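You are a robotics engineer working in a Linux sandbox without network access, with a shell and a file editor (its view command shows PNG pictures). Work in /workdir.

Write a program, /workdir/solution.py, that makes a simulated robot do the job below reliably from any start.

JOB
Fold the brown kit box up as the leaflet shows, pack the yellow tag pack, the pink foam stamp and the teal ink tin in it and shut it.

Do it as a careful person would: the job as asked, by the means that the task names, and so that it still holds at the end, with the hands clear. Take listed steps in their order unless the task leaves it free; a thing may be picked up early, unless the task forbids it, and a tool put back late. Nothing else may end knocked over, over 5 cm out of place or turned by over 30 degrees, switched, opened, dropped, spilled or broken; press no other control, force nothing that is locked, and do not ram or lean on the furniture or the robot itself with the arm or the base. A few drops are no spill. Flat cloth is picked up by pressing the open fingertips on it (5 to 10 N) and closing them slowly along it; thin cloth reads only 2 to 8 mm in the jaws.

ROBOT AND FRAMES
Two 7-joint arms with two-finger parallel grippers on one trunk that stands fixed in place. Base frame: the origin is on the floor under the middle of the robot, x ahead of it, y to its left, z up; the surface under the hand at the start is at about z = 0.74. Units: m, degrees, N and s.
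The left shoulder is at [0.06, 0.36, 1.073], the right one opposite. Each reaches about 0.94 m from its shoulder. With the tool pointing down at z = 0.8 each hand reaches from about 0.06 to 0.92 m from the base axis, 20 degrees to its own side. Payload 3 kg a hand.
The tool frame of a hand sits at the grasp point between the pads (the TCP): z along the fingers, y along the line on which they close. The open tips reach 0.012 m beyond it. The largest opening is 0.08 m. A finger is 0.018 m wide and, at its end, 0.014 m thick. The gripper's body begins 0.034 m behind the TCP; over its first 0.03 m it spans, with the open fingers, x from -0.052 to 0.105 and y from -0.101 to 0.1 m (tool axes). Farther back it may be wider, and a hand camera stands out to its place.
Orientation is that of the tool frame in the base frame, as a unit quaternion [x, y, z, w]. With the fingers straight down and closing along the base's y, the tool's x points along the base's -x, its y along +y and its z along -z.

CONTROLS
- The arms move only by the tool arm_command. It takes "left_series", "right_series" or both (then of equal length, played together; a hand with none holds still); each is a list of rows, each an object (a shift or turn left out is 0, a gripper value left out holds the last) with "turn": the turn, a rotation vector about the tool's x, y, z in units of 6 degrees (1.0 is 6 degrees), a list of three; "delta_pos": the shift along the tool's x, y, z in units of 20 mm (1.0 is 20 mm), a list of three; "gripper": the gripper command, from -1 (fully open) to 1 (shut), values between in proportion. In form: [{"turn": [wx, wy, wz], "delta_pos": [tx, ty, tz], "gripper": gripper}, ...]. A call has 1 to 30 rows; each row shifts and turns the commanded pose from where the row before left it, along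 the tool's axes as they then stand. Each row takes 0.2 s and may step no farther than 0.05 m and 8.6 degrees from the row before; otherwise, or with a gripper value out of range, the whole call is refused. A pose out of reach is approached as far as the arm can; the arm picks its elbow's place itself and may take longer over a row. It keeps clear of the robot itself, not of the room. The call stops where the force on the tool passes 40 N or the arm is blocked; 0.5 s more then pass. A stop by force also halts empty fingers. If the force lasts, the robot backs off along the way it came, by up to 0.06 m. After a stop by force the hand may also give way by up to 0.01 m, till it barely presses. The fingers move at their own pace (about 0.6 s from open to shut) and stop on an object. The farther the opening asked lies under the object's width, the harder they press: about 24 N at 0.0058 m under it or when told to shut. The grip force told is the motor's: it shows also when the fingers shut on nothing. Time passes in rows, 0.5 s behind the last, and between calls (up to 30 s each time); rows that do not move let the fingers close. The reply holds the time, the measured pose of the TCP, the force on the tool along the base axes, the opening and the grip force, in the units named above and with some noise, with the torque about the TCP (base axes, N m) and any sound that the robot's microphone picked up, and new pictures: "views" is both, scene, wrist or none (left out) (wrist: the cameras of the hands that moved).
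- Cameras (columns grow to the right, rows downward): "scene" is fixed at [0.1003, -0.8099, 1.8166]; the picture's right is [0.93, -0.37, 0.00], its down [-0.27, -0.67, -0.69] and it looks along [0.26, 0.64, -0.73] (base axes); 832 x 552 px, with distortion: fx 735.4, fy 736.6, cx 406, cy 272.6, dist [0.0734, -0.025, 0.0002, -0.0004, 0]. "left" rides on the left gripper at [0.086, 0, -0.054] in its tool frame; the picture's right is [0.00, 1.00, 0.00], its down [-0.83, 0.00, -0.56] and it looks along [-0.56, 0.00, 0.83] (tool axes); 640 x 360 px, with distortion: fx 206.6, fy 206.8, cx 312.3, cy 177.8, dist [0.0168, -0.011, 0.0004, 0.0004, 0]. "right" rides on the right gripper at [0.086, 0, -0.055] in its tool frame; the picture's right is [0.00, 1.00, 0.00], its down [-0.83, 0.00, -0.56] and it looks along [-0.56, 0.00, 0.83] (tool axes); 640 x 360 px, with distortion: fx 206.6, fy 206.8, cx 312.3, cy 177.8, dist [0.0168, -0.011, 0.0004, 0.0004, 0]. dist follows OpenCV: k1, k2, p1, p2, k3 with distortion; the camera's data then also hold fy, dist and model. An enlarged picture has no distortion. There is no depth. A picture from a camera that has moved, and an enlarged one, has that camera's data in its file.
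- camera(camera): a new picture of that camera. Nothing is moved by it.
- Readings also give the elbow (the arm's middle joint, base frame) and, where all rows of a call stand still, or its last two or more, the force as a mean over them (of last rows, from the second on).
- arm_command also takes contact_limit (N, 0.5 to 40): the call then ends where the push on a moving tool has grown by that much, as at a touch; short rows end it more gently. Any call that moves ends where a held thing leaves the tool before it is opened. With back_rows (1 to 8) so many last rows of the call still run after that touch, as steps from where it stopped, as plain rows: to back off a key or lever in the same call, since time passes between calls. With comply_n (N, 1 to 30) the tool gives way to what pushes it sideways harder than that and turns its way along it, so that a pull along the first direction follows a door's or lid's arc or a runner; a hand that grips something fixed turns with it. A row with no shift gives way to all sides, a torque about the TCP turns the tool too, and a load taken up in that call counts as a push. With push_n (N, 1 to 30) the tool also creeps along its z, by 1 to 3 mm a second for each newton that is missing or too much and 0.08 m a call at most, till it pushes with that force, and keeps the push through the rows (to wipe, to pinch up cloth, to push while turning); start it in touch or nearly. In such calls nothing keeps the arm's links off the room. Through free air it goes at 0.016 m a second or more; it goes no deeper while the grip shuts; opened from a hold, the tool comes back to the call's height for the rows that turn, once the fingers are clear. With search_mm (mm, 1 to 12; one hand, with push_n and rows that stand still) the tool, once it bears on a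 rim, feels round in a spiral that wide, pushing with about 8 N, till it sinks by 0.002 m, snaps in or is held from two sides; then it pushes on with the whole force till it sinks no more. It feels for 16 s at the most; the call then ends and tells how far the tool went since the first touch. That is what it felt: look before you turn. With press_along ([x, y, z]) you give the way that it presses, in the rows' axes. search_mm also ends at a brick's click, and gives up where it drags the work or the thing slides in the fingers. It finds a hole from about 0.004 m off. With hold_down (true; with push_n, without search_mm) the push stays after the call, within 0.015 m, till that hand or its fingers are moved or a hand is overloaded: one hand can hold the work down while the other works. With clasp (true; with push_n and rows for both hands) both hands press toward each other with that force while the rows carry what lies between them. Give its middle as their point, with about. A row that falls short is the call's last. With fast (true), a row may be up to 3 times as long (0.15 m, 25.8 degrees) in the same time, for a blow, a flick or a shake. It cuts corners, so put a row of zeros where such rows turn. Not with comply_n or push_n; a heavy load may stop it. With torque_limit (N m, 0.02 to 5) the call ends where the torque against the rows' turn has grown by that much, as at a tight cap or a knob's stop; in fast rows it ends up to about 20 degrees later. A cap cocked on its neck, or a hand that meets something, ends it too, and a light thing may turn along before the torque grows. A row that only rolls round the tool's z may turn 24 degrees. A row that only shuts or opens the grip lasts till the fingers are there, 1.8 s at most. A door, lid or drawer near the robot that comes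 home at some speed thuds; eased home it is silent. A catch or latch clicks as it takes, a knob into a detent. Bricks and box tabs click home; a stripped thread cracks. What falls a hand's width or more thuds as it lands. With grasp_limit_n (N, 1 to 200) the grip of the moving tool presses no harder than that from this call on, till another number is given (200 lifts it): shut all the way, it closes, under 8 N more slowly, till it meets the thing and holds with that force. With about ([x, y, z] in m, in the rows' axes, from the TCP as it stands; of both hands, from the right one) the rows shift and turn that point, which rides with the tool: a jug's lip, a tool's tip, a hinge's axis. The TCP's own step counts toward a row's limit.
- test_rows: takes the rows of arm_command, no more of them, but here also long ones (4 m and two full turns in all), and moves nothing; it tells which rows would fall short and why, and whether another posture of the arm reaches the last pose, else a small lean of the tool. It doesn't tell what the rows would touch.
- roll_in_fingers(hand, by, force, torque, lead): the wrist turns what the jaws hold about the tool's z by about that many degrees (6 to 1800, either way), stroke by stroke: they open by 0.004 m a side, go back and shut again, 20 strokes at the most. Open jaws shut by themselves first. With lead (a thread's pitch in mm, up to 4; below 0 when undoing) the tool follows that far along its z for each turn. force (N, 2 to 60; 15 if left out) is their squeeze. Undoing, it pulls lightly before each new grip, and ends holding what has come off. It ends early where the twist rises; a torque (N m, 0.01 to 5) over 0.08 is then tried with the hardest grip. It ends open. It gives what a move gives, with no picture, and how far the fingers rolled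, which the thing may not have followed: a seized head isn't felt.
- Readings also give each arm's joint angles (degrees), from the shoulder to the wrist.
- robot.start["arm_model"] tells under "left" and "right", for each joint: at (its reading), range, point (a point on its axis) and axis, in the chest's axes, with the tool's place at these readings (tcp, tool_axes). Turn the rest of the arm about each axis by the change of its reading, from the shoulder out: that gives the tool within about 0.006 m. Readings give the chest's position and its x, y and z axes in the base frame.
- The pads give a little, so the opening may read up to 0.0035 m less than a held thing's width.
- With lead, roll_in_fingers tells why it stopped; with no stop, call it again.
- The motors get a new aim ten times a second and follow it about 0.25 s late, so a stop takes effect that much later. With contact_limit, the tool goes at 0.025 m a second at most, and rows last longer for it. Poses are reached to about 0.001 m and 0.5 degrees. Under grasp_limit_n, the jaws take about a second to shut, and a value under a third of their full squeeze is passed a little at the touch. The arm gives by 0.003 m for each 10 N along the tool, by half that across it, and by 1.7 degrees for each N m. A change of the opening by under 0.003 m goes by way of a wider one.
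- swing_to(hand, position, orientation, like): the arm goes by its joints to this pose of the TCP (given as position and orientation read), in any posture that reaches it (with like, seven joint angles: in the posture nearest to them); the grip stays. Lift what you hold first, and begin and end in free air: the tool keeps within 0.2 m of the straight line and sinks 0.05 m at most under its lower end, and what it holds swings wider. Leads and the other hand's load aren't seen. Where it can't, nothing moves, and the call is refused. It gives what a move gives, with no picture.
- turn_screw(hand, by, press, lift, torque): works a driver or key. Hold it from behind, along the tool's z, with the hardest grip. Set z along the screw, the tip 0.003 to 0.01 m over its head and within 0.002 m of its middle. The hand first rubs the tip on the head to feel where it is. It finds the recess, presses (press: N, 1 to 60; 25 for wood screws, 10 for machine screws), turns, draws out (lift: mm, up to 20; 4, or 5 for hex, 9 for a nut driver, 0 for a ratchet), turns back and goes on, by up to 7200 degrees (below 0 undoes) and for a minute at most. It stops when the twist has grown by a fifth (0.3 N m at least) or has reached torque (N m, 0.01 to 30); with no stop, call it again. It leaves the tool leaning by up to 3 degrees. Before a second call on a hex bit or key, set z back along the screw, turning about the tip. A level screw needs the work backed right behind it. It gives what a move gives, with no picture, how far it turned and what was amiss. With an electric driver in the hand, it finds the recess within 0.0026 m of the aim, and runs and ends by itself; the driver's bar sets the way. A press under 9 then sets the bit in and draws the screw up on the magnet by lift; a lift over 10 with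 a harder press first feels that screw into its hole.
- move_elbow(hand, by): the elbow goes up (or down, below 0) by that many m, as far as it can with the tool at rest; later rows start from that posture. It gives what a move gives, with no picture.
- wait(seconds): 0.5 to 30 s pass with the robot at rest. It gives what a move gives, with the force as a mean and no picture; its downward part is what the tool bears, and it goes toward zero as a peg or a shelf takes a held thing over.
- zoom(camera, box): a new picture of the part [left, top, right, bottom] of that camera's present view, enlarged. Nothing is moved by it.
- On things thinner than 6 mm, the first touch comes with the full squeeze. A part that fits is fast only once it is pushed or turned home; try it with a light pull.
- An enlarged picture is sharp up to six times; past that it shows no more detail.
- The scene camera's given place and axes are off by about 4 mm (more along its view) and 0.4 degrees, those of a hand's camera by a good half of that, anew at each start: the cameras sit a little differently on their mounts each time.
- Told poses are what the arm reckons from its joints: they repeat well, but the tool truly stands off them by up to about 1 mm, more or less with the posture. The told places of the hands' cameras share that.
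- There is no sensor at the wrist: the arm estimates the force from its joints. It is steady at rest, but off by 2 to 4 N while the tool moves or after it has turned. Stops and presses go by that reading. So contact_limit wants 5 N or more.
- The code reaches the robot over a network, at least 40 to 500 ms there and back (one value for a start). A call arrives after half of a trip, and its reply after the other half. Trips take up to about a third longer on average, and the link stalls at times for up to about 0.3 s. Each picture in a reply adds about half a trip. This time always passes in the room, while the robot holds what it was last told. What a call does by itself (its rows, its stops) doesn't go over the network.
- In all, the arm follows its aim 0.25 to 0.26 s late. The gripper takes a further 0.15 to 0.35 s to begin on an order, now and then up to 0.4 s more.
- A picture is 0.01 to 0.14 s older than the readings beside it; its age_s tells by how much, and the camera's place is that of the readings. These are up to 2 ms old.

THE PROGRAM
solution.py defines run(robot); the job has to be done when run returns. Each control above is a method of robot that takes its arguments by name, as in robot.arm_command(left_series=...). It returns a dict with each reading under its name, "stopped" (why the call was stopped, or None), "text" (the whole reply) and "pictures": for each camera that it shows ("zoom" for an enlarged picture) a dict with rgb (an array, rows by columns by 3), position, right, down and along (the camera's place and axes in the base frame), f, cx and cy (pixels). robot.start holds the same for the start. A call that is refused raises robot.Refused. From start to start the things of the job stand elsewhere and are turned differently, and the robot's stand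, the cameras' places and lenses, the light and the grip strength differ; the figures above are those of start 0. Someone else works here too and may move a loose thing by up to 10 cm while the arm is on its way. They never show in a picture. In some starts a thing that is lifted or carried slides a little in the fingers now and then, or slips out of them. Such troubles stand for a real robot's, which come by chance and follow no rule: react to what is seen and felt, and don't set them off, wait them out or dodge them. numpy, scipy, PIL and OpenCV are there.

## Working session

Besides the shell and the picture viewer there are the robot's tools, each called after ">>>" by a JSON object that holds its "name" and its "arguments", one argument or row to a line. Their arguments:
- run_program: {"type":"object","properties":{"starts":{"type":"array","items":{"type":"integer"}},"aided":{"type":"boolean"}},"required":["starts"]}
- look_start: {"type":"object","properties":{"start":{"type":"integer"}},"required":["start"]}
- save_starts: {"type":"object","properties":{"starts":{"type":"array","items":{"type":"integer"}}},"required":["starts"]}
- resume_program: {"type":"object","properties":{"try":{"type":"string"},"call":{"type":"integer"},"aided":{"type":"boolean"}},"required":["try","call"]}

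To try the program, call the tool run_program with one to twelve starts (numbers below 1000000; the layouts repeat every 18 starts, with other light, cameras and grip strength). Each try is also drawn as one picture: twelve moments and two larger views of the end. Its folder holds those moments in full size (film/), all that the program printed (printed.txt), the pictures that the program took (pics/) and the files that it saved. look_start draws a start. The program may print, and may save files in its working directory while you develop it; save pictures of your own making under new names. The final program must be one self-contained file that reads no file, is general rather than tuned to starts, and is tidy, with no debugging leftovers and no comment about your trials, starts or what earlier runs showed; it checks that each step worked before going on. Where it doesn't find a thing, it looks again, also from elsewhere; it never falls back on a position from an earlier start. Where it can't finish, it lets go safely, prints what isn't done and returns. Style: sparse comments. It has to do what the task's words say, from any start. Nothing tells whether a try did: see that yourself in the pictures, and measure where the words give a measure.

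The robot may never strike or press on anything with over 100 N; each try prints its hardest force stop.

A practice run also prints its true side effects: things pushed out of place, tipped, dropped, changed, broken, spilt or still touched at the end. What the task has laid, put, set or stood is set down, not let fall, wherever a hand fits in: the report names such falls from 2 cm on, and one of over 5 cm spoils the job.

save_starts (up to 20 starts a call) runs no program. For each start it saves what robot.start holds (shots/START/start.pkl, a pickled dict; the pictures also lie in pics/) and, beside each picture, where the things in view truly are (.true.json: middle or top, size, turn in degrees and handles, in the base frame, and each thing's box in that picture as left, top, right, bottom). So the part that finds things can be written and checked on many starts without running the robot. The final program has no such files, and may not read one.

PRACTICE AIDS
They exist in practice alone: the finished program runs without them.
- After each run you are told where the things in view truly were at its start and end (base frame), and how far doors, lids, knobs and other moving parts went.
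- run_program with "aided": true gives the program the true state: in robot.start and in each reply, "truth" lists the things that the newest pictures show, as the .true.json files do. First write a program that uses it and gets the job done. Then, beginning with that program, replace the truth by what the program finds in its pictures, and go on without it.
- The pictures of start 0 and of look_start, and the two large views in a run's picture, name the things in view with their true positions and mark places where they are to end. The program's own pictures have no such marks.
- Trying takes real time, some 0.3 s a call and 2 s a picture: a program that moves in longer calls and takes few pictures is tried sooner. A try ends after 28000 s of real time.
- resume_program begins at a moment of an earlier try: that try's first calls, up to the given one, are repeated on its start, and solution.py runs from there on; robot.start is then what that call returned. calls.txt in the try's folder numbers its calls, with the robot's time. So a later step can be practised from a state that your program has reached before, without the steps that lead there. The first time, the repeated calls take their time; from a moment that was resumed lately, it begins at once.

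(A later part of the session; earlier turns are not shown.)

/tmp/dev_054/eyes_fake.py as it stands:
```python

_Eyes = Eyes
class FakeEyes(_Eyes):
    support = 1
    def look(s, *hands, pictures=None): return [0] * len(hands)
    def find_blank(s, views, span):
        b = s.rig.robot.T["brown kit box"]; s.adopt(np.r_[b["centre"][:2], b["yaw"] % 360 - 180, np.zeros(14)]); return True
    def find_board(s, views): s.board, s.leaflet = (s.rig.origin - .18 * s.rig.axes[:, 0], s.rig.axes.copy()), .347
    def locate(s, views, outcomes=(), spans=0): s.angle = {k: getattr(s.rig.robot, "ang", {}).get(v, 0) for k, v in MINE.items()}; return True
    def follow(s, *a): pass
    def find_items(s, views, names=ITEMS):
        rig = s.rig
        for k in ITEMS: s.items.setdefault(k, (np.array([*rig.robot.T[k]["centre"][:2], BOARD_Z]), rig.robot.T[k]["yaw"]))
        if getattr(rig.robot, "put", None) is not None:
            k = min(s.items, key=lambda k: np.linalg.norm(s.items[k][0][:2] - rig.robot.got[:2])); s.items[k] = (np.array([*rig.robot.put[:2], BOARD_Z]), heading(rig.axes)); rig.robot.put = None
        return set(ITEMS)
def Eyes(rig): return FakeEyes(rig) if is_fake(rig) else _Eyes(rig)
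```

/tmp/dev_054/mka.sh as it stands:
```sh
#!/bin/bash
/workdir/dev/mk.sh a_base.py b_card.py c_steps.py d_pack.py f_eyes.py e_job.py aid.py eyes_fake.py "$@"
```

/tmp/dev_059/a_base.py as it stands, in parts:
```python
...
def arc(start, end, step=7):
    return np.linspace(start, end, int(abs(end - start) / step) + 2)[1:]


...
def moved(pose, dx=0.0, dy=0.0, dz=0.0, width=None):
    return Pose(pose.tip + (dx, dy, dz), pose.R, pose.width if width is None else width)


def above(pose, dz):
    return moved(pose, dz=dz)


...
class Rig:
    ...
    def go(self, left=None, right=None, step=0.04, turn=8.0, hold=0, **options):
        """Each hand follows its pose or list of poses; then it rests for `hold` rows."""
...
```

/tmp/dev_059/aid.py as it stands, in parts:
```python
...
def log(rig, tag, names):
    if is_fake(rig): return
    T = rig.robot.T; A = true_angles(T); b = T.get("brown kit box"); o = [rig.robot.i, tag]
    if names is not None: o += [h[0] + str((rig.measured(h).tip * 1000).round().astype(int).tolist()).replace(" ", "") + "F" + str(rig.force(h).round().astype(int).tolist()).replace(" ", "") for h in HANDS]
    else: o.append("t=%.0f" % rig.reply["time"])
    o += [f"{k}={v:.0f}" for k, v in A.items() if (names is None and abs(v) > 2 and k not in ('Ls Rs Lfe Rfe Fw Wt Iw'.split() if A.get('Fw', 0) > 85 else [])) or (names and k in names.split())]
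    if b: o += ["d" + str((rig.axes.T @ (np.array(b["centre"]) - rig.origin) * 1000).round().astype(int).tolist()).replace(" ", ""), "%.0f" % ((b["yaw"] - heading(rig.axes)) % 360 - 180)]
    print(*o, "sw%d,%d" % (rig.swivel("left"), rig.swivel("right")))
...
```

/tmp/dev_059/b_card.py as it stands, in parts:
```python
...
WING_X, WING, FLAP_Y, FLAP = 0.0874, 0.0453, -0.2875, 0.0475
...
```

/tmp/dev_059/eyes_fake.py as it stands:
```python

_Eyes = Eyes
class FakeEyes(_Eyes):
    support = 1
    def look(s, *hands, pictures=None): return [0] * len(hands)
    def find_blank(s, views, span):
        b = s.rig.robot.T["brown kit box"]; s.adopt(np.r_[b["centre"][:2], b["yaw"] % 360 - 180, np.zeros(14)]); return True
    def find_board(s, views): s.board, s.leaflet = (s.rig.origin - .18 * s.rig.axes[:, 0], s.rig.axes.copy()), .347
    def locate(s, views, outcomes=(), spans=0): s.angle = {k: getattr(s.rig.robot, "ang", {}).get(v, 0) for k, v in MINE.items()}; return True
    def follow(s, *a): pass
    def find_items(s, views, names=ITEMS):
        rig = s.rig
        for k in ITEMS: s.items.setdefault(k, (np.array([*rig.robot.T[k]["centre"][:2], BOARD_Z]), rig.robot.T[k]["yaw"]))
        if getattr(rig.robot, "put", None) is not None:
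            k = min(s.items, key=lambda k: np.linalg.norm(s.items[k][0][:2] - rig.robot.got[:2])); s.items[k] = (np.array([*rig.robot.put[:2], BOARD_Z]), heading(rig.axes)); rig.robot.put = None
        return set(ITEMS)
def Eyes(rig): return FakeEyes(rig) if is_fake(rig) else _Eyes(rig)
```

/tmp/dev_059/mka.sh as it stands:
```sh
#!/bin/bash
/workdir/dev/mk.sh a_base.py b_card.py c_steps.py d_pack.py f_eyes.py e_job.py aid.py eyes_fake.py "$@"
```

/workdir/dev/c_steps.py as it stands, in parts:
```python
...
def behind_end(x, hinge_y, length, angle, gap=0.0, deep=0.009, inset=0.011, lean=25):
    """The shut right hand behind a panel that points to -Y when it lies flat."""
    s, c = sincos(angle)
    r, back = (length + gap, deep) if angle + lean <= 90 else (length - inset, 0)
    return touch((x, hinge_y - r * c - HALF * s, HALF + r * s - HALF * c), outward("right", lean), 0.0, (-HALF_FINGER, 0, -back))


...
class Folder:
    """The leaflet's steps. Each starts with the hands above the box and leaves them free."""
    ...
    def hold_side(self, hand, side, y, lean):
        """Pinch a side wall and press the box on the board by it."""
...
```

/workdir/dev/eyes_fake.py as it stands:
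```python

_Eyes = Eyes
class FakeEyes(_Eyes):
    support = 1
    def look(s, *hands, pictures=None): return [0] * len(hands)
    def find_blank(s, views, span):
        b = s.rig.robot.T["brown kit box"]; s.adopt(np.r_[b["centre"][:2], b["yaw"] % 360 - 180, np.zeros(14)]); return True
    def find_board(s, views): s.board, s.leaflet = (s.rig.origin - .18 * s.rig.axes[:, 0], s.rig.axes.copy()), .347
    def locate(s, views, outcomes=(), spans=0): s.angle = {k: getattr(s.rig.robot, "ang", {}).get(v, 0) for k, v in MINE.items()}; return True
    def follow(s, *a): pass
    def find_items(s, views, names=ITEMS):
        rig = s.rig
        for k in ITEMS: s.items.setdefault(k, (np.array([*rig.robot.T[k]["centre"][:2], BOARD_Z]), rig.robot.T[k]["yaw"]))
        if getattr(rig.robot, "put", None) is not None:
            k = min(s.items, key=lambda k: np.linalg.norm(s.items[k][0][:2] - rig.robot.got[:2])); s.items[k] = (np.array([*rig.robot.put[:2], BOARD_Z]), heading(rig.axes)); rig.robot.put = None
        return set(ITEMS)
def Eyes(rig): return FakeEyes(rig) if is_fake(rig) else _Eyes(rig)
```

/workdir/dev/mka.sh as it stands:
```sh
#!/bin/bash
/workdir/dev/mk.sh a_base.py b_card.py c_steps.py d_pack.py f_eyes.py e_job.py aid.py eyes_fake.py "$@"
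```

```bash
cd /workdir/dev; export OMP_NUM_THREADS=1; sed -n '/== near wing/,/== flap crease/p' ../runs/059_start24/log.txt | cut -c1-130 | grep -v -E "pin|elbow"; echo; sed -n '/== flap sup/,/== back wall/p' ../runs/059_start29/log.txt | cut -c1-130 | grep -v elbow | head -12; echo; sed -n '/== back wall/,$p' ../runs/059_start33/log.txt | cut -c1-150 | grep -v -E "^plan|elbow|low"; echo; grep -B5 -A4 "left the tool" ../runs/059_start30/log.txt ../runs/059_start26/log.txt | cut -d/ -f4- | cut -c1-140
```

```text
163 == near wing sup0.73 err1.4,0.1,-0.1  t=327 Lbe=92 Rbe=92 Lw=51 Rw=60 d[-2,0,1] -0 sw0,35
167 held 0.0026 l[-91,50,29]F[-1,2,7] r[49,-201,161]F[1,0,0] Ls=90 Rs=90 d[-1,-1,1] -0 sw6,35
175 == carry sup0.70 err1.6,0.1,0.2  t=343 Lbe=92 Rbe=92 Lw=51 Rw=60 d[-2,0,1] 0 sw0,35
184 under l[-87,-200,29]F[0,3,-3] r[-52,-340,5]F[0,0,1] Lid=-0 Rw=82 Fl=1 d[-2,3,13] 0 sw4,45
185 lowered l[-86,-202,7]F[-4,6,16] r[-53,-337,5]F[1,0,1] Lid=0 Rw=93 Fl=0 d[-1,1,2] 0 sw6,45
198 == flap sup0.71 err1.5,-0.7,-0.1  t=386 Lbe=92 Rbe=92 Lw=51 Rw=60 d[-1,1,1] 0 sw0,32
207 under l[-87,-200,30]F[0,3,-2] r[-52,-339,4]F[0,1,1] Lid=-0 Rw=82 Fl=0 d[-2,3,13] 0 sw6,46
208 lowered l[-86,-201,7]F[-2,9,16] r[-52,-336,4]F[0,0,3] Lid=0 Rw=93 Fl=0 d[-1,3,2] 1 sw7,46
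221 == flap sup0.69 err1.5,-0.1,-0.1  t=429 Lbe=92 Rbe=92 Lw=51 Rw=60 d[-1,0,1] 0 sw0,31
230 under l[-87,-201,30]F[1,2,-3] r[-52,-339,5]F[1,-1,-1] Lid=-0 Rw=82 Fl=0 d[-1,1,14] 0 sw7,46
231 lowered l[-86,-200,7]F[-4,12,18] r[-52,-338,4]F[1,-4,-3] Lid=0 Rw=93 Fl=11 d[0,2,2] 0 sw9,46
240 == flap sup0.71 err1.6,-0.0,-0.1  t=465 Lbe=92 Rbe=92 Lw=51 Rw=60 Fl=41 d[-1,0,2] 0 sw1,34
244 held 0.0026 l[-91,50,31]F[-4,4,8] r[2,-202,160]F[-1,-1,-2] Ls=90 Rs=90 d[0,0,2] 0 sw8,34
246 top l[-91,49,31]F[-3,6,9] r[-52,-263,15]F[0,-3,2] Lid=-0 Fl=158 d[1,0,2] 0 sw8,34
255 == flap crease sup0.71 err1.4,0.5,-0.1  t=493 Lbe=92 Rbe=92 Lw=51 Rw=60 Fl=92 d[-2,0,2] -0 sw1,34

201 == flap sup0.71 err0.8,1.0,-0.1  t=434 Lbe=93 Rbe=92 Lw=53 Rw=57 Fl=42 d[-1,-1,1] -0 sw3,35
205 held 0.0028 l[-91,50,30]F[-4,-3,6] r[-12,-201,161]F[-1,0,0] Ls=90 Rs=90 d[0,0,1] -0 sw10,35
207 top l[-90,58,27]F[-3,20,3] r[-49,-274,15]F[1,-28,3] Lid=5 Fl=81 d[1,23,3] 1 sw10,37
219 == flap crease sup0.68 err0.5,0.8,-0.0  t=469 Lbe=93 Rbe=92 Lw=52 Rw=56 Fl=44 d[-1,-1,1] -0 sw0,32
223 held 0.0028 l[-91,50,29]F[-4,-3,6] r[-80,-201,160]F[0,1,-2] Ls=90 Rs=91 d[0,-1,2] -0 sw10,32
225 top l[-90,50,29]F[-3,-2,8] r[-52,-262,15]F[0,-2,2] Lid=-0 Fl=160 d[0,-1,1] -0 sw10,37
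234 == flap crease sup0.69 err0.9,0.7,-0.2 Fl:93~88 t=501 Lbe=93 Rbe=92 Lw=52 Rw=56 Fl=93 d[-1,-1,1] 0 sw2,35
238 held 0.0028 l[-91,50,30]F[-3,-2,6] r[-10,-199,161]F[-1,0,0] Ls=90 Rs=90 d[0,-1,1] 0 sw10,35
246 == carry sup0.73 err0.8,0.8,-0.1 Fl:93~88 t=520 Lbe=92 Rbe=92 Lw=52 Rw=56 Fl=93 d[0,-1,1] 0 sw1,36
250 held 0.0028 l[-91,50,30]F[-4,-1,6] r[-9,-199,160]F[-1,-1,0] Ls=90 Rs=91 d[0,-1,2] 0 sw7,36
253 under l[-91,50,50]F[-1,-3,-4] r[-83,-292,9]F[0,0,1] Bw=-5 Lid=-3 d[0,-4,27] 0 sw12,50
254 lowered l[-91,50,30]F[-4,5,17] r[-83,-289,10]F[0,-2,-1] Bw=4 Lid=4 d[0,-2,1] 0 sw8,50

234 == back wall sup0.74 err-1.5,1.9,-0.0 Fl:75~96 t=419 Lbe=91 Rbe=91 Bw=41 Lid=11 Lw=53 Rw=54 Fl=75 d[2,-2,1] -0 sw1,39
again sc0.60 err-3,1,0,1 [-2. -2.  0.]
251 == pack sup0.76 err-1.2,2.1,0.0 Fl:75~96 t=441 Lbe=91 Rbe=91 Bw=41 Lid=11 Lw=53 Rw=54 Fl=75 d[2,-2,1] -1 sw0,38
again sc0.62 err-3,1,0,0 [-3. -1.  0.]
again sc0.58 err-3,2,0,-2 [0. 1. 0.]
272 == pack sup0.75 err-1.4,1.9,-0.0 Fl:75~96 t=470 Lbe=91 Rbe=91 Bw=41 Lid=11 Lw=53 Rw=54 Fl=75 d[2,-2,1] -1 sw5,38
again sc0.88 err-2,2,0,0 [1. 2. 0.]
again sc0.88 err-2,2,0,0 [0. 0. 0.]
item pink foam stamp sc0.72 err-2,2,0,0 [-36. -32.   3.]
293 == pack sup0.77 err-1.7,2.0,-0.0 Fl:75~96 t=500 Lbe=91 Rbe=91 Bw=41 Lid=11 Lw=53 Rw=54 Fl=75 d[2,-2,1] -0 sw1,38
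again sc0.90 err-2,3,0,0 [-1.  0.  0.]
again sc0.73 err-4,8,0,0 [-2.  5.  0.]
item teal ink tin sc0.89 err-2,2,0,-2 [-36.  26.   3.]
314 == pack sup0.76 err-1.6,1.9,-0.0 Fl:75~96 t=529 Lbe=91 Rbe=91 Bw=41 Lid=11 Lw=53 Rw=54 Fl=75 d[2,-2,1] 0 sw2,39
317 up l[-50,74,57]F[-4,2,18] r[71,-10,142]F[-1,0,1] Bw=41 Lid=36 Lw=53 Rw=54 d[2,-2,2] 0 sw9,64
322 squeezed l[-92,-17,148]F[-7,1,2] r[44,-25,149]F[8,-1,1] Bw=88 Lid=29 Lw=109 Rw=105 d[0,0,2] 0 sw-15,68
323 58 l[-90,22,94]F[-2,1,1] r[42,18,106]F[3,0,1] Bw=88 Lid=57 Lw=109 Rw=110 d[0,-1,1] 1 sw-16,53
324 rel l[-131,22,94]F[1,2,1] r[59,11,122]F[-1,1,2] Bw=88 Lid=57 Lw=88 Rw=88 d[1,0,1] 1 sw-17,43
329 tuck l[-36,72,74]F[-1,0,0] r[61,12,104]F[-3,-1,1] Lid=65 Lw=88 Rw=88 Fl=108 d[1,0,1] 2 sw10,34
330 77 l[-36,74,62]F[0,0,0] r[60,19,84]F[-1,-2,3] Lid=76 Lw=88 Rw=88 Fl=110 d[1,0,1] 2 sw12,34
332 home l[-36,134,102]F[0,0,-1] r[60,22,59]F[-1,0,2] Bw=90 Lid=92 Lw=88 Rw=88 Fl=92 d[1,0,1] 2 sw8,33
338 == shut sup0.68 err-1.8,2.0,0.2 Fl:92~73 t=580 Lbe=91 Rbe=91 Bw=90 Lid=92 Lw=88 Rw=88 Fl=92 d[2,-2,1] -0 sw1,34
The box is folded, packed and shut.

log.txt-board [-180.   -0.    0.] 0.0 0.349 0.437
log.txt-plan yellow tag pack room 9 az 107 [0.026 0.25  0.006] [0. 0.]
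log.txt-again sc0.58 err-0,1,0,0 [-2.  0.  0.]
log.txt-plan yellow tag pack room 9 az 107 [0.024 0.25  0.006] [0. 0.]
log.txt-again sc0.57 err-1,1,0,-2 [-1.  0.  0.]
log.txt:park: stopped in row 12 (left hand): the held thing left the tool; the commanded pose is now the measured one
log.txt-item yellow tag pack sc0.44 err1,0,0,0 [ 32. 270.   0.]
log.txt-30 == park sup0.91 err-0.7,0.0,-0.1  t=47 d[1,0,1] -0 sw0,35
log.txt-34 pushed l[16,156,2]F[-2,-4,-2] r[60,-254,3]F[1,1,0] d[-82,-3,2] -0 sw-5,20
log.txt-elbow right 29 35 [-68.  36.  79.]
--
log.txt-291 == pack sup0.75 err0.3,-0.0,-0.0 Fl:92~98 t=490 Lbe=93 Rbe=91 Bw=42 Lid=11 Lw=53 Rw=54 Fl=92 d[-1,0,1] 0 sw3,39
log.txt-plan pink foam stamp room 9 az 100 [-0.112  0.351  0.006] [0. 0.]
log.txt-again sc0.84 err-0,0,0,1 [-3. -1.  0.]
log.txt-plan pink foam stamp room 9 az 104 [-0.115  0.35   0.006] [0. 0.]
log.txt-again sc0.84 err1,0,0,-1 [ 1. -0.  0.]
log.txt:pack: stopped in row 4 (left hand): the held thing left the tool; the commanded pose is now the measured one
log.txt-item pink foam stamp sc0.65 err1,-1,0,1 [-118.  351.    0.]
log.txt-309 == pack sup0.75 err0.2,-0.3,-0.1 Fl:92~98 t=512 Lbe=93 Rbe=91 Bw=42 Lid=11 Lw=53 Rw=54 Fl=92 d[-1,0,1] 0 sw0,38
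log.txt-plan pink foam stamp room 9 az 111 [-0.118  0.351  0.006] [0. 0.]
log.txt-again sc0.84 err1,-0,0,1 [0. 1. 0.]
```

```bash
cd /workdir/dev; export OMP_NUM_THREADS=1; sed -n '/== flap sup/,/== back wall/p' ../runs/059_start33/log.txt | cut -c1-140 | grep -v elbow; sed -n '/== back wall/,/== pack/p' ../runs/059_start33/log.txt | cut -c1-140; grep -h -E " top .*Fl=" ../runs/059_*/log.txt | cut -c1-120; grep -h -E " lowered .*Fl=" ../runs/05[89]_*/log.txt | cut -c1-120
```

```text
189 == flap sup0.79 err-1.9,1.7,0.2  t=343 Lbe=91 Rbe=91 Lw=53 Rw=54 Fl=42 d[1,-1,1] -0 sw2,35
193 held 0.0025 l[-92,51,30]F[-4,1,7] r[-25,-202,161]F[-2,1,0] Ls=90 Rs=90 d[-1,-1,2] -0 sw9,34
195 top l[-91,51,30]F[-3,-1,9] r[-53,-261,16]F[-1,0,2] Lid=0 Fl=158 d[0,-1,2] 1 sw9,37
204 == flap crease sup0.70 err-1.5,2.0,-0.2  t=371 Lbe=91 Rbe=91 Lw=53 Rw=54 Fl=92 d[2,-1,2] -0 sw2,36
208 held 0.0025 l[-92,49,30]F[-4,1,6] r[-8,-201,161]F[-2,1,0] Ls=90 Rs=90 d[0,-2,2] -0 sw9,36
216 == carry sup0.65 err-1.4,3.3,0.0  t=386 Lbe=91 Rbe=91 Lw=53 Rw=54 Fl=92 d[2,-4,2] -0 sw1,36
220 held 0.0025 l[-91,50,30]F[-3,1,8] r[-4,-199,161]F[-1,-1,-1] Ls=90 Rs=90 d[0,-2,2] 1 sw7,36
223 under l[-92,51,50]F[0,2,-1] r[-82,-293,10]F[1,-2,1] Bw=-0 Lid=-4 d[0,-4,28] 1 sw12,49
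224 lowered l[-91,50,30]F[-5,4,14] r[-83,-290,11]F[-1,-3,0] Bw=-0 Lid=4 d[0,-3,2] 1 sw7,49
225 top l[-91,49,30]F[-4,1,13] r[-83,-27,178]F[-1,-1,1] Lbe=91 Rbe=91 Bw=90 Lid=28 d[1,-4,2] 1 sw7,42
234 == back wall sup0.74 err-1.5,1.9,-0.0 Fl:75~96 t=419 Lbe=91 Rbe=91 Bw=41 Lid=11 Lw=53 Rw=54 Fl=75 d[2,-2,1] -0 sw1,39
234 == back wall sup0.74 err-1.5,1.9,-0.0 Fl:75~96 t=419 Lbe=91 Rbe=91 Bw=41 Lid=11 Lw=53 Rw=54 Fl=75 d[2,-2,1] -0 sw1,39
plan yellow tag pack room 9 az 129 [0.159 0.396 0.006] [0. 0.]
again sc0.60 err-3,1,0,1 [-2. -2.  0.]
plan yellow tag pack room 9 az 131 [0.157 0.394 0.006] [0. 0.]
pack: the yellow tag pack is no longer there
item yellow tag pack sc0.67 err0,2,0,0 [228. 373.   0.]
251 == pack sup0.76 err-1.2,2.1,0.0 Fl:75~96 t=441 Lbe=91 Rbe=91 Bw=41 Lid=11 Lw=53 Rw=54 Fl=75 d[2,-2,1] -1 sw0,38
231 top l[-91,50,30]F[-2,4,9] r[-52,-263,16]F[0,-2,3] Lid=-0 Fl=158 d[1,0,1] 1 sw3,35
202 top l[-90,50,30]F[3,0,5] r[-52,-262,15]F[1,-4,2] Lid=-0 Fl=160 d[2,-1,2] 1 sw6,37
246 top l[-91,49,31]F[-3,6,9] r[-52,-263,15]F[0,-3,2] Lid=-0 Fl=158 d[1,0,2] 0 sw8,34
232 top l[-91,50,30]F[-2,-1,10] r[-52,-263,15]F[-1,-3,4] Lid=-0 Fl=159 d[0,0,1] -0 sw10,38
196 top l[-90,51,30]F[-1,3,12] r[-52,-263,15]F[-1,0,0] Lid=-0 Fl=159 d[1,-2,1] -0 sw10,34
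207 top l[-90,58,27]F[-3,20,3] r[-49,-274,15]F[1,-28,3] Lid=5 Fl=81 d[1,23,3] 1 sw10,37
225 top l[-90,50,29]F[-3,-2,8] r[-52,-262,15]F[0,-2,2] Lid=-0 Fl=160 d[0,-1,1] -0 sw10,37
201 top l[-91,50,30]F[4,4,10] r[-52,-263,15]F[-1,-2,2] Lid=-0 Fl=160 d[0,0,1] 0 sw8,38
195 top l[-91,51,30]F[-3,-1,9] r[-53,-261,16]F[-1,0,2] Lid=0 Fl=158 d[0,-1,2] 1 sw9,37
180 lowered l[-86,-201,7]F[-5,5,20] r[-53,-337,5]F[0,1,0] Lid=0 Rw=93 Fl=0 d[0,-2,2] 0 sw12,46
203 lowered l[-85,-200,7]F[-6,8,24] r[-52,-338,4]F[2,-6,-3] Lid=0 Rw=93 Fl=13 d[0,0,2] 0 sw13,46
213 lowered l[-87,-201,7]F[-2,12,20] r[-52,-339,4]F[3,-5,-2] Lid=0 Rw=93 Fl=15 d[-2,0,2] 0 sw14,44
193 lowered l[-86,-201,8]F[-3,9,18] r[-52,-338,3]F[0,-9,-1] Lid=0 Rw=93 Fl=15 d[0,0,2] -0 sw8,45
176 lowered l[-86,-200,8]F[-4,5,22] r[-52,-337,4]F[1,-4,0] Lid=0 Rw=93 Fl=13 d[0,2,2] 1 sw13,45
191 lowered l[-86,-201,7]F[-2,6,17] r[-52,-338,4]F[1,-6,-1] Lid=0 Rw=93 Fl=14 d[-1,0,2] 0 sw10,47
193 lowered l[-87,-200,6]F[-5,9,19] r[-52,-338,4]F[1,-6,-2] Lid=0 Rw=93 Fl=13 d[1,0,2] 0 sw13,48
216 lowered l[-87,-201,7]F[-5,12,19] r[-51,-338,4]F[2,-6,-1] Lid=0 Rw=93 Fl=13 d[-2,0,2] 1 sw2,45
187 lowered l[-87,-200,7]F[-3,8,21] r[-52,-338,4]F[2,-5,-2] Lid=0 Rw=93 Fl=15 d[-2,-1,2] 0 sw6,48
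185 lowered l[-86,-202,7]F[-4,6,16] r[-53,-337,5]F[1,0,1] Lid=0 Rw=93 Fl=0 d[-1,1,2] 0 sw6,45
208 lowered l[-86,-201,7]F[-2,9,16] r[-52,-336,4]F[0,0,3] Lid=0 Rw=93 Fl=0 d[-1,3,2] 1 sw7,46
231 lowered l[-86,-200,7]F[-4,12,18] r[-52,-338,4]F[1,-4,-3] Lid=0 Rw=93 Fl=11 d[0,2,2] 0 sw9,46
217 lowered l[-86,-201,7]F[-5,8,20] r[-51,-338,4]F[2,-5,0] Lid=0 Rw=94 Fl=13 d[-1,2,2] 0 sw12,47
181 lowered l[-86,-201,7]F[-6,9,25] r[-52,-338,4]F[-1,-5,-2] Lid=0 Rw=93 Fl=15 d[-1,-2,2] 1 sw11,44
192 lowered l[-86,-201,7]F[-5,3,17] r[-52,-338,4]F[0,-6,0] Lid=0 Rw=92 Fl=13 d[0,1,2] 0 sw12,48
186 lowered l[-86,-200,6]F[-1,13,21] r[-52,-338,5]F[2,-5,-1] Lid=0 Rw=92 Fl=14 d[1,1,2] -0 sw9,46
180 lowered l[-85,-200,6]F[-8,7,18] r[-52,-338,4]F[0,-4,-2] Lid=0 Rw=93 Fl=14 d[2,0,2] 0 sw10,45
```

```bash
cd /workdir/dev; export OMP_NUM_THREADS=1; cat > x1.py <<'E'

def _crease(self):
    self.hold_side("left", -1, 0.05, 15)
    for lean, dy, slide in [(8, 0, 0), (8, .002, 0), (8, -.002, 0), (8, 0, 1), (8, .002, 1), (25, 0, 0), (-8, 0, 0), (-8, .002, 0), (-8, -.002, 0), (-8, .002, 1), (0, 0, 1), (0, .003, 1), (0, -.003, 1), (8, 0, 0)]:
        def behind(angle, gap=0.0):
            return moved(behind_end(-0.052, FLAP_Y, FLAP, angle, gap, deep=np.interp(angle, (42, 85), (0.006, 0.014)) if slide else 0.009, inset=0.014 if slide else 0.011, lean=lean), dy=dy)
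        self.go(right=[above(behind(35, 0.014), 0.06), behind(35, 0.014)])
        self.go(right=[behind(a) for a in arc(35, 85)], step=0.008)
        log(self.rig, f"{lean} {dy} {slide}", "Bw Lid Fl")
        self.go(right=[behind(a) for a in arc(85, 45, 12)] + [behind(35, 0.015)], step=0.02)
    raise SystemError("done")
Folder.crease_flap = _crease
E
FROM=059_start29 ./mka.sh x1.py
```

```text
(no output)
```

>>> {"name": "resume_program", "arguments": {
  "try": "059_start29",
  "call": 199,
  "aided": true
}}

```text
start 29: the program ran to its end; ended at 546 s after 48 calls; force stops 0; side effects: kit box right side is still touched; picture: runs/060_start29/film.png
truly, at the start (base frame, m): brown kit box middle [0.598, -0.097, 0.747], turned -175.0 degrees; yellow tag pack middle [0.485, 0.178, 0.755], turned -28.0 degrees; brown kit box inside top [0.598, -0.099, 0.749], turned -175.0 degrees; pink foam stamp middle [0.724, 0.192, 0.756], turned -90.0 degrees; teal ink tin middle [0.61, 0.147, 0.756], turned 97.0 degrees; brown kit box back wall middle [0.607, -0.205, 0.747], turned to -0.0 degrees (shut 90.0, open 0.0); brown kit box right back ear middle [0.49, -0.214, 0.747], turned to 0.0 degrees (shut 90.0, open 0.0); brown kit box right side middle [0.481, -0.107, 0.747], turned to 0.0 degrees (shut 90.0, open 0.0); brown kit box lid middle [0.616, -0.308, 0.747], turned to 0.0 degrees (shut 90.0, open 0.0); brown kit box right lid wing middle [0.509, -0.32, 0.747], turned to 0.0 degrees (shut 90.0, open 0.0); black work board middle [0.69, -0.111, 0.743], turned -85.0 degrees; brown kit box left back ear middle [0.725, -0.195, 0.747], turned to 0.0 degrees (shut 90.0, open 0.0); brown kit box left side middle [0.716, -0.087,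 0.747], turned to 0.0 degrees (shut 90.0, open 0.0); brown kit box left lid wing middle [0.723, -0.302, 0.747], turned to 0.0 degrees (shut 90.0, open 0.0); brown kit box front wall middle [0.589, 0.011, 0.747], turned to -0.0 degrees (shut 90.0, open 0.0); brown kit box right front ear middle [0.472, 0.0, 0.747], turned to -0.0 degrees (shut 90.0, open 0.0)
truly, at the end (base frame, m): brown kit box middle [0.562, 0.002, 0.748], turned -180.0 degrees; yellow tag pack middle [0.485, 0.178, 0.755], turned -28.0 degrees; brown kit box inside top [0.562, 0.0, 0.749], turned -180.0 degrees; pink foam stamp middle [0.724, 0.192, 0.756], turned -90.0 degrees; teal ink tin middle [0.61, 0.147, 0.756], turned 97.0 degrees; brown kit box right side middle [0.47, 0.001, 0.774], turned to 90.4 degrees (shut 90.0, open 0.0); brown kit box lid flap middle [0.563, -0.3, 0.764], turned to 49.1 degrees (shut 90.0, open 0.0); brown kit box inner wall middle [0.561, 0.076, 0.775], turned to 96.2 degrees (shut 90.0, open 0.0); brown kit box wall top middle [0.561, 0.08, 0.801], turned to 83.0 degrees (shut 90.0, open 0.0); brown kit box front wall middle [0.561, 0.083, 0.774], turned to 89.5 degrees (shut 90.0, open 0.0); brown kit box right back ear middle [0.5, -0.076, 0.774], turned to 92.1 degrees (shut 90.0, open 0.0); brown kit box right lid wing middle [0.464, -0.213, 0.765], turned to 56.5 degrees (shut 90.0, open 0.0); brown kit box lid middle [0.563, -0.21, 0.748], turned to -0.0 degrees (shut 90.0, open 0.0); brown kit box back wall middle [0.562, -0.107, 0.748], turned to 0.0 degrees (shut 90.0, open 0.0); brown kit box left side middle [0.653, 0.002, 0.774], turned to 89.8 degrees (shut 90.0, open 0.0); brown kit box left back ear middle [0.624, -0.075, 0.774], turned to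 92.6 degrees (shut 90.0, open 0.0)
truly, parts that move: brown kit box back wall turns from 90 (shut) to 0 (open) degrees: -0 at the start, -0.2 to 1.7 on the way, 0 at the end; brown kit box right back ear turns from 90 (shut) to 0 (open) degrees: 0 at the start, -37.9 to 158.5 on the way, 92.1 at the end; brown kit box right side turns from 90 (shut) to 0 (open) degrees: 0 at the start, -5.4 to 149.3 on the way, 90.4 at the end; brown kit box lid turns from 90 (shut) to 0 (open) degrees: 0 at the start, -1.2 to 3.9 on the way, -0 at the end; brown kit box right lid wing turns from 90 (shut) to 0 (open) degrees: 0 at the start, -5.6 to 99.6 on the way, 56.5 at the end; brown kit box left back ear turns from 90 (shut) to 0 (open) degrees: 0 at the start, -25.9 to 160 on the way, 92.6 at the end; brown kit box left side turns from 90 (shut) to 0 (open) degrees: 0 at the start, 0 to 145.7 on the way, 89.8 at the end; brown kit box left lid wing turns from 90 (shut) to 0 (open) degrees: 0 at the start, 0 to 93.1 on the way, 52.5 at the end
replaying 199 calls
FAILED SystemError('done')
END Traceback (most recent call last):
  File "solution.py", line 1585, in run
    try: _run(P flap crease call 247 Ls=90 Rs=90 Lfe=90 Rfe=90 Fw=90 Wt=83 Iw=96 Lbe=93 Rbe=92 Bw=0 Lid=-0 Lw=52 Rw=56 Fl=49 box=[0.562, 0.002] yaw=-180.0
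```

```bash
cd /workdir/dev; sed -n '/live from/,/Traceback/p' ../runs/060_start29/log.txt | cut -c1-130
```

```text
---- live from call 200
201 == flap sup0.72 err0.6,0.9,-0.1  t=434 Lbe=93 Rbe=92 Lw=53 Rw=57 Fl=42 d[0,-1,1] -0 sw3,35
205 held 0.0028 l[-91,50,30]F[-3,-2,8] r[-12,-201,161]F[-1,1,-1] Ls=90 Rs=90 d[0,-1,1] -0 sw10,35
207 8 0 0 l[-91,50,30]F[-4,-3,8] r[-52,-301,37]F[-1,-3,-1] Bw=0 Lid=0 Fl=86 d[0,-1,1] -0 sw10,37
210 8 0.002 0 l[-91,50,30]F[-2,-2,7] r[-52,-300,37]F[-2,-3,-1] Bw=0 Lid=0 Fl=88 d[1,-1,1] -0 sw10,36
213 8 -0.002 0 l[-91,50,30]F[-1,-2,4] r[-52,-304,37]F[-1,-2,0] Bw=0 Lid=0 Fl=82 d[1,0,2] -0 sw10,36
216 8 0 1 l[-91,50,30]F[-2,-3,5] r[-52,-302,33]F[1,-4,0] Bw=0 Lid=0 Fl=84 d[1,0,2] -0 sw10,36
219 8 0.002 1 l[-90,50,30]F[-2,-2,8] r[-51,-300,33]F[-1,-5,0] Bw=0 Lid=0 Fl=87 d[1,0,1] -0 sw10,36
222 25 0 0 l[-90,50,30]F[1,-3,4] r[-52,-302,34]F[0,-2,0] Bw=0 Lid=4 Fl=59 d[1,0,2] -0 sw10,47
225 -8 0 0 l[-90,50,30]F[-1,-2,5] r[-52,-305,41]F[1,-5,0] Bw=0 Lid=0 Fl=83 d[1,-1,2] -0 sw10,28
228 -8 0.002 0 l[-90,50,30]F[-2,-1,8] r[-52,-303,41]F[0,-4,-1] Bw=0 Lid=1 Fl=86 d[1,0,1] -0 sw10,28
231 -8 -0.002 0 l[-90,50,30]F[0,-3,4] r[-52,-306,41]F[-1,-3,0] Bw=0 Lid=-0 Fl=81 d[1,0,2] -0 sw10,27
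234 -8 0.002 1 l[-91,50,30]F[-1,-2,5] r[-52,-303,36]F[-4,-1,0] Bw=0 Lid=-0 Fl=86 d[1,0,1] -0 sw10,28
237 0 0 1 l[-91,50,30]F[-3,-2,7] r[-52,-303,35]F[0,-2,0] Bw=0 Lid=0 Fl=85 d[1,0,1] -0 sw10,30
240 0 0.003 1 l[-91,50,30]F[-2,-3,4] r[-52,-300,34]F[1,-2,1] Bw=0 Lid=-0 Fl=89 d[1,0,1] -0 sw10,29
243 0 -0.003 1 l[-91,50,30]F[-3,-1,7] r[-52,-306,35]F[0,-4,-1] Bw=0 Lid=0 Fl=81 d[1,0,2] -0 sw10,29
246 8 0 0 l[-91,50,30]F[-1,-3,4] r[-51,-302,36]F[0,-2,0] Bw=0 Lid=1 Fl=83 d[1,0,1] -0 sw10,31
Traceback (most recent call last):
```

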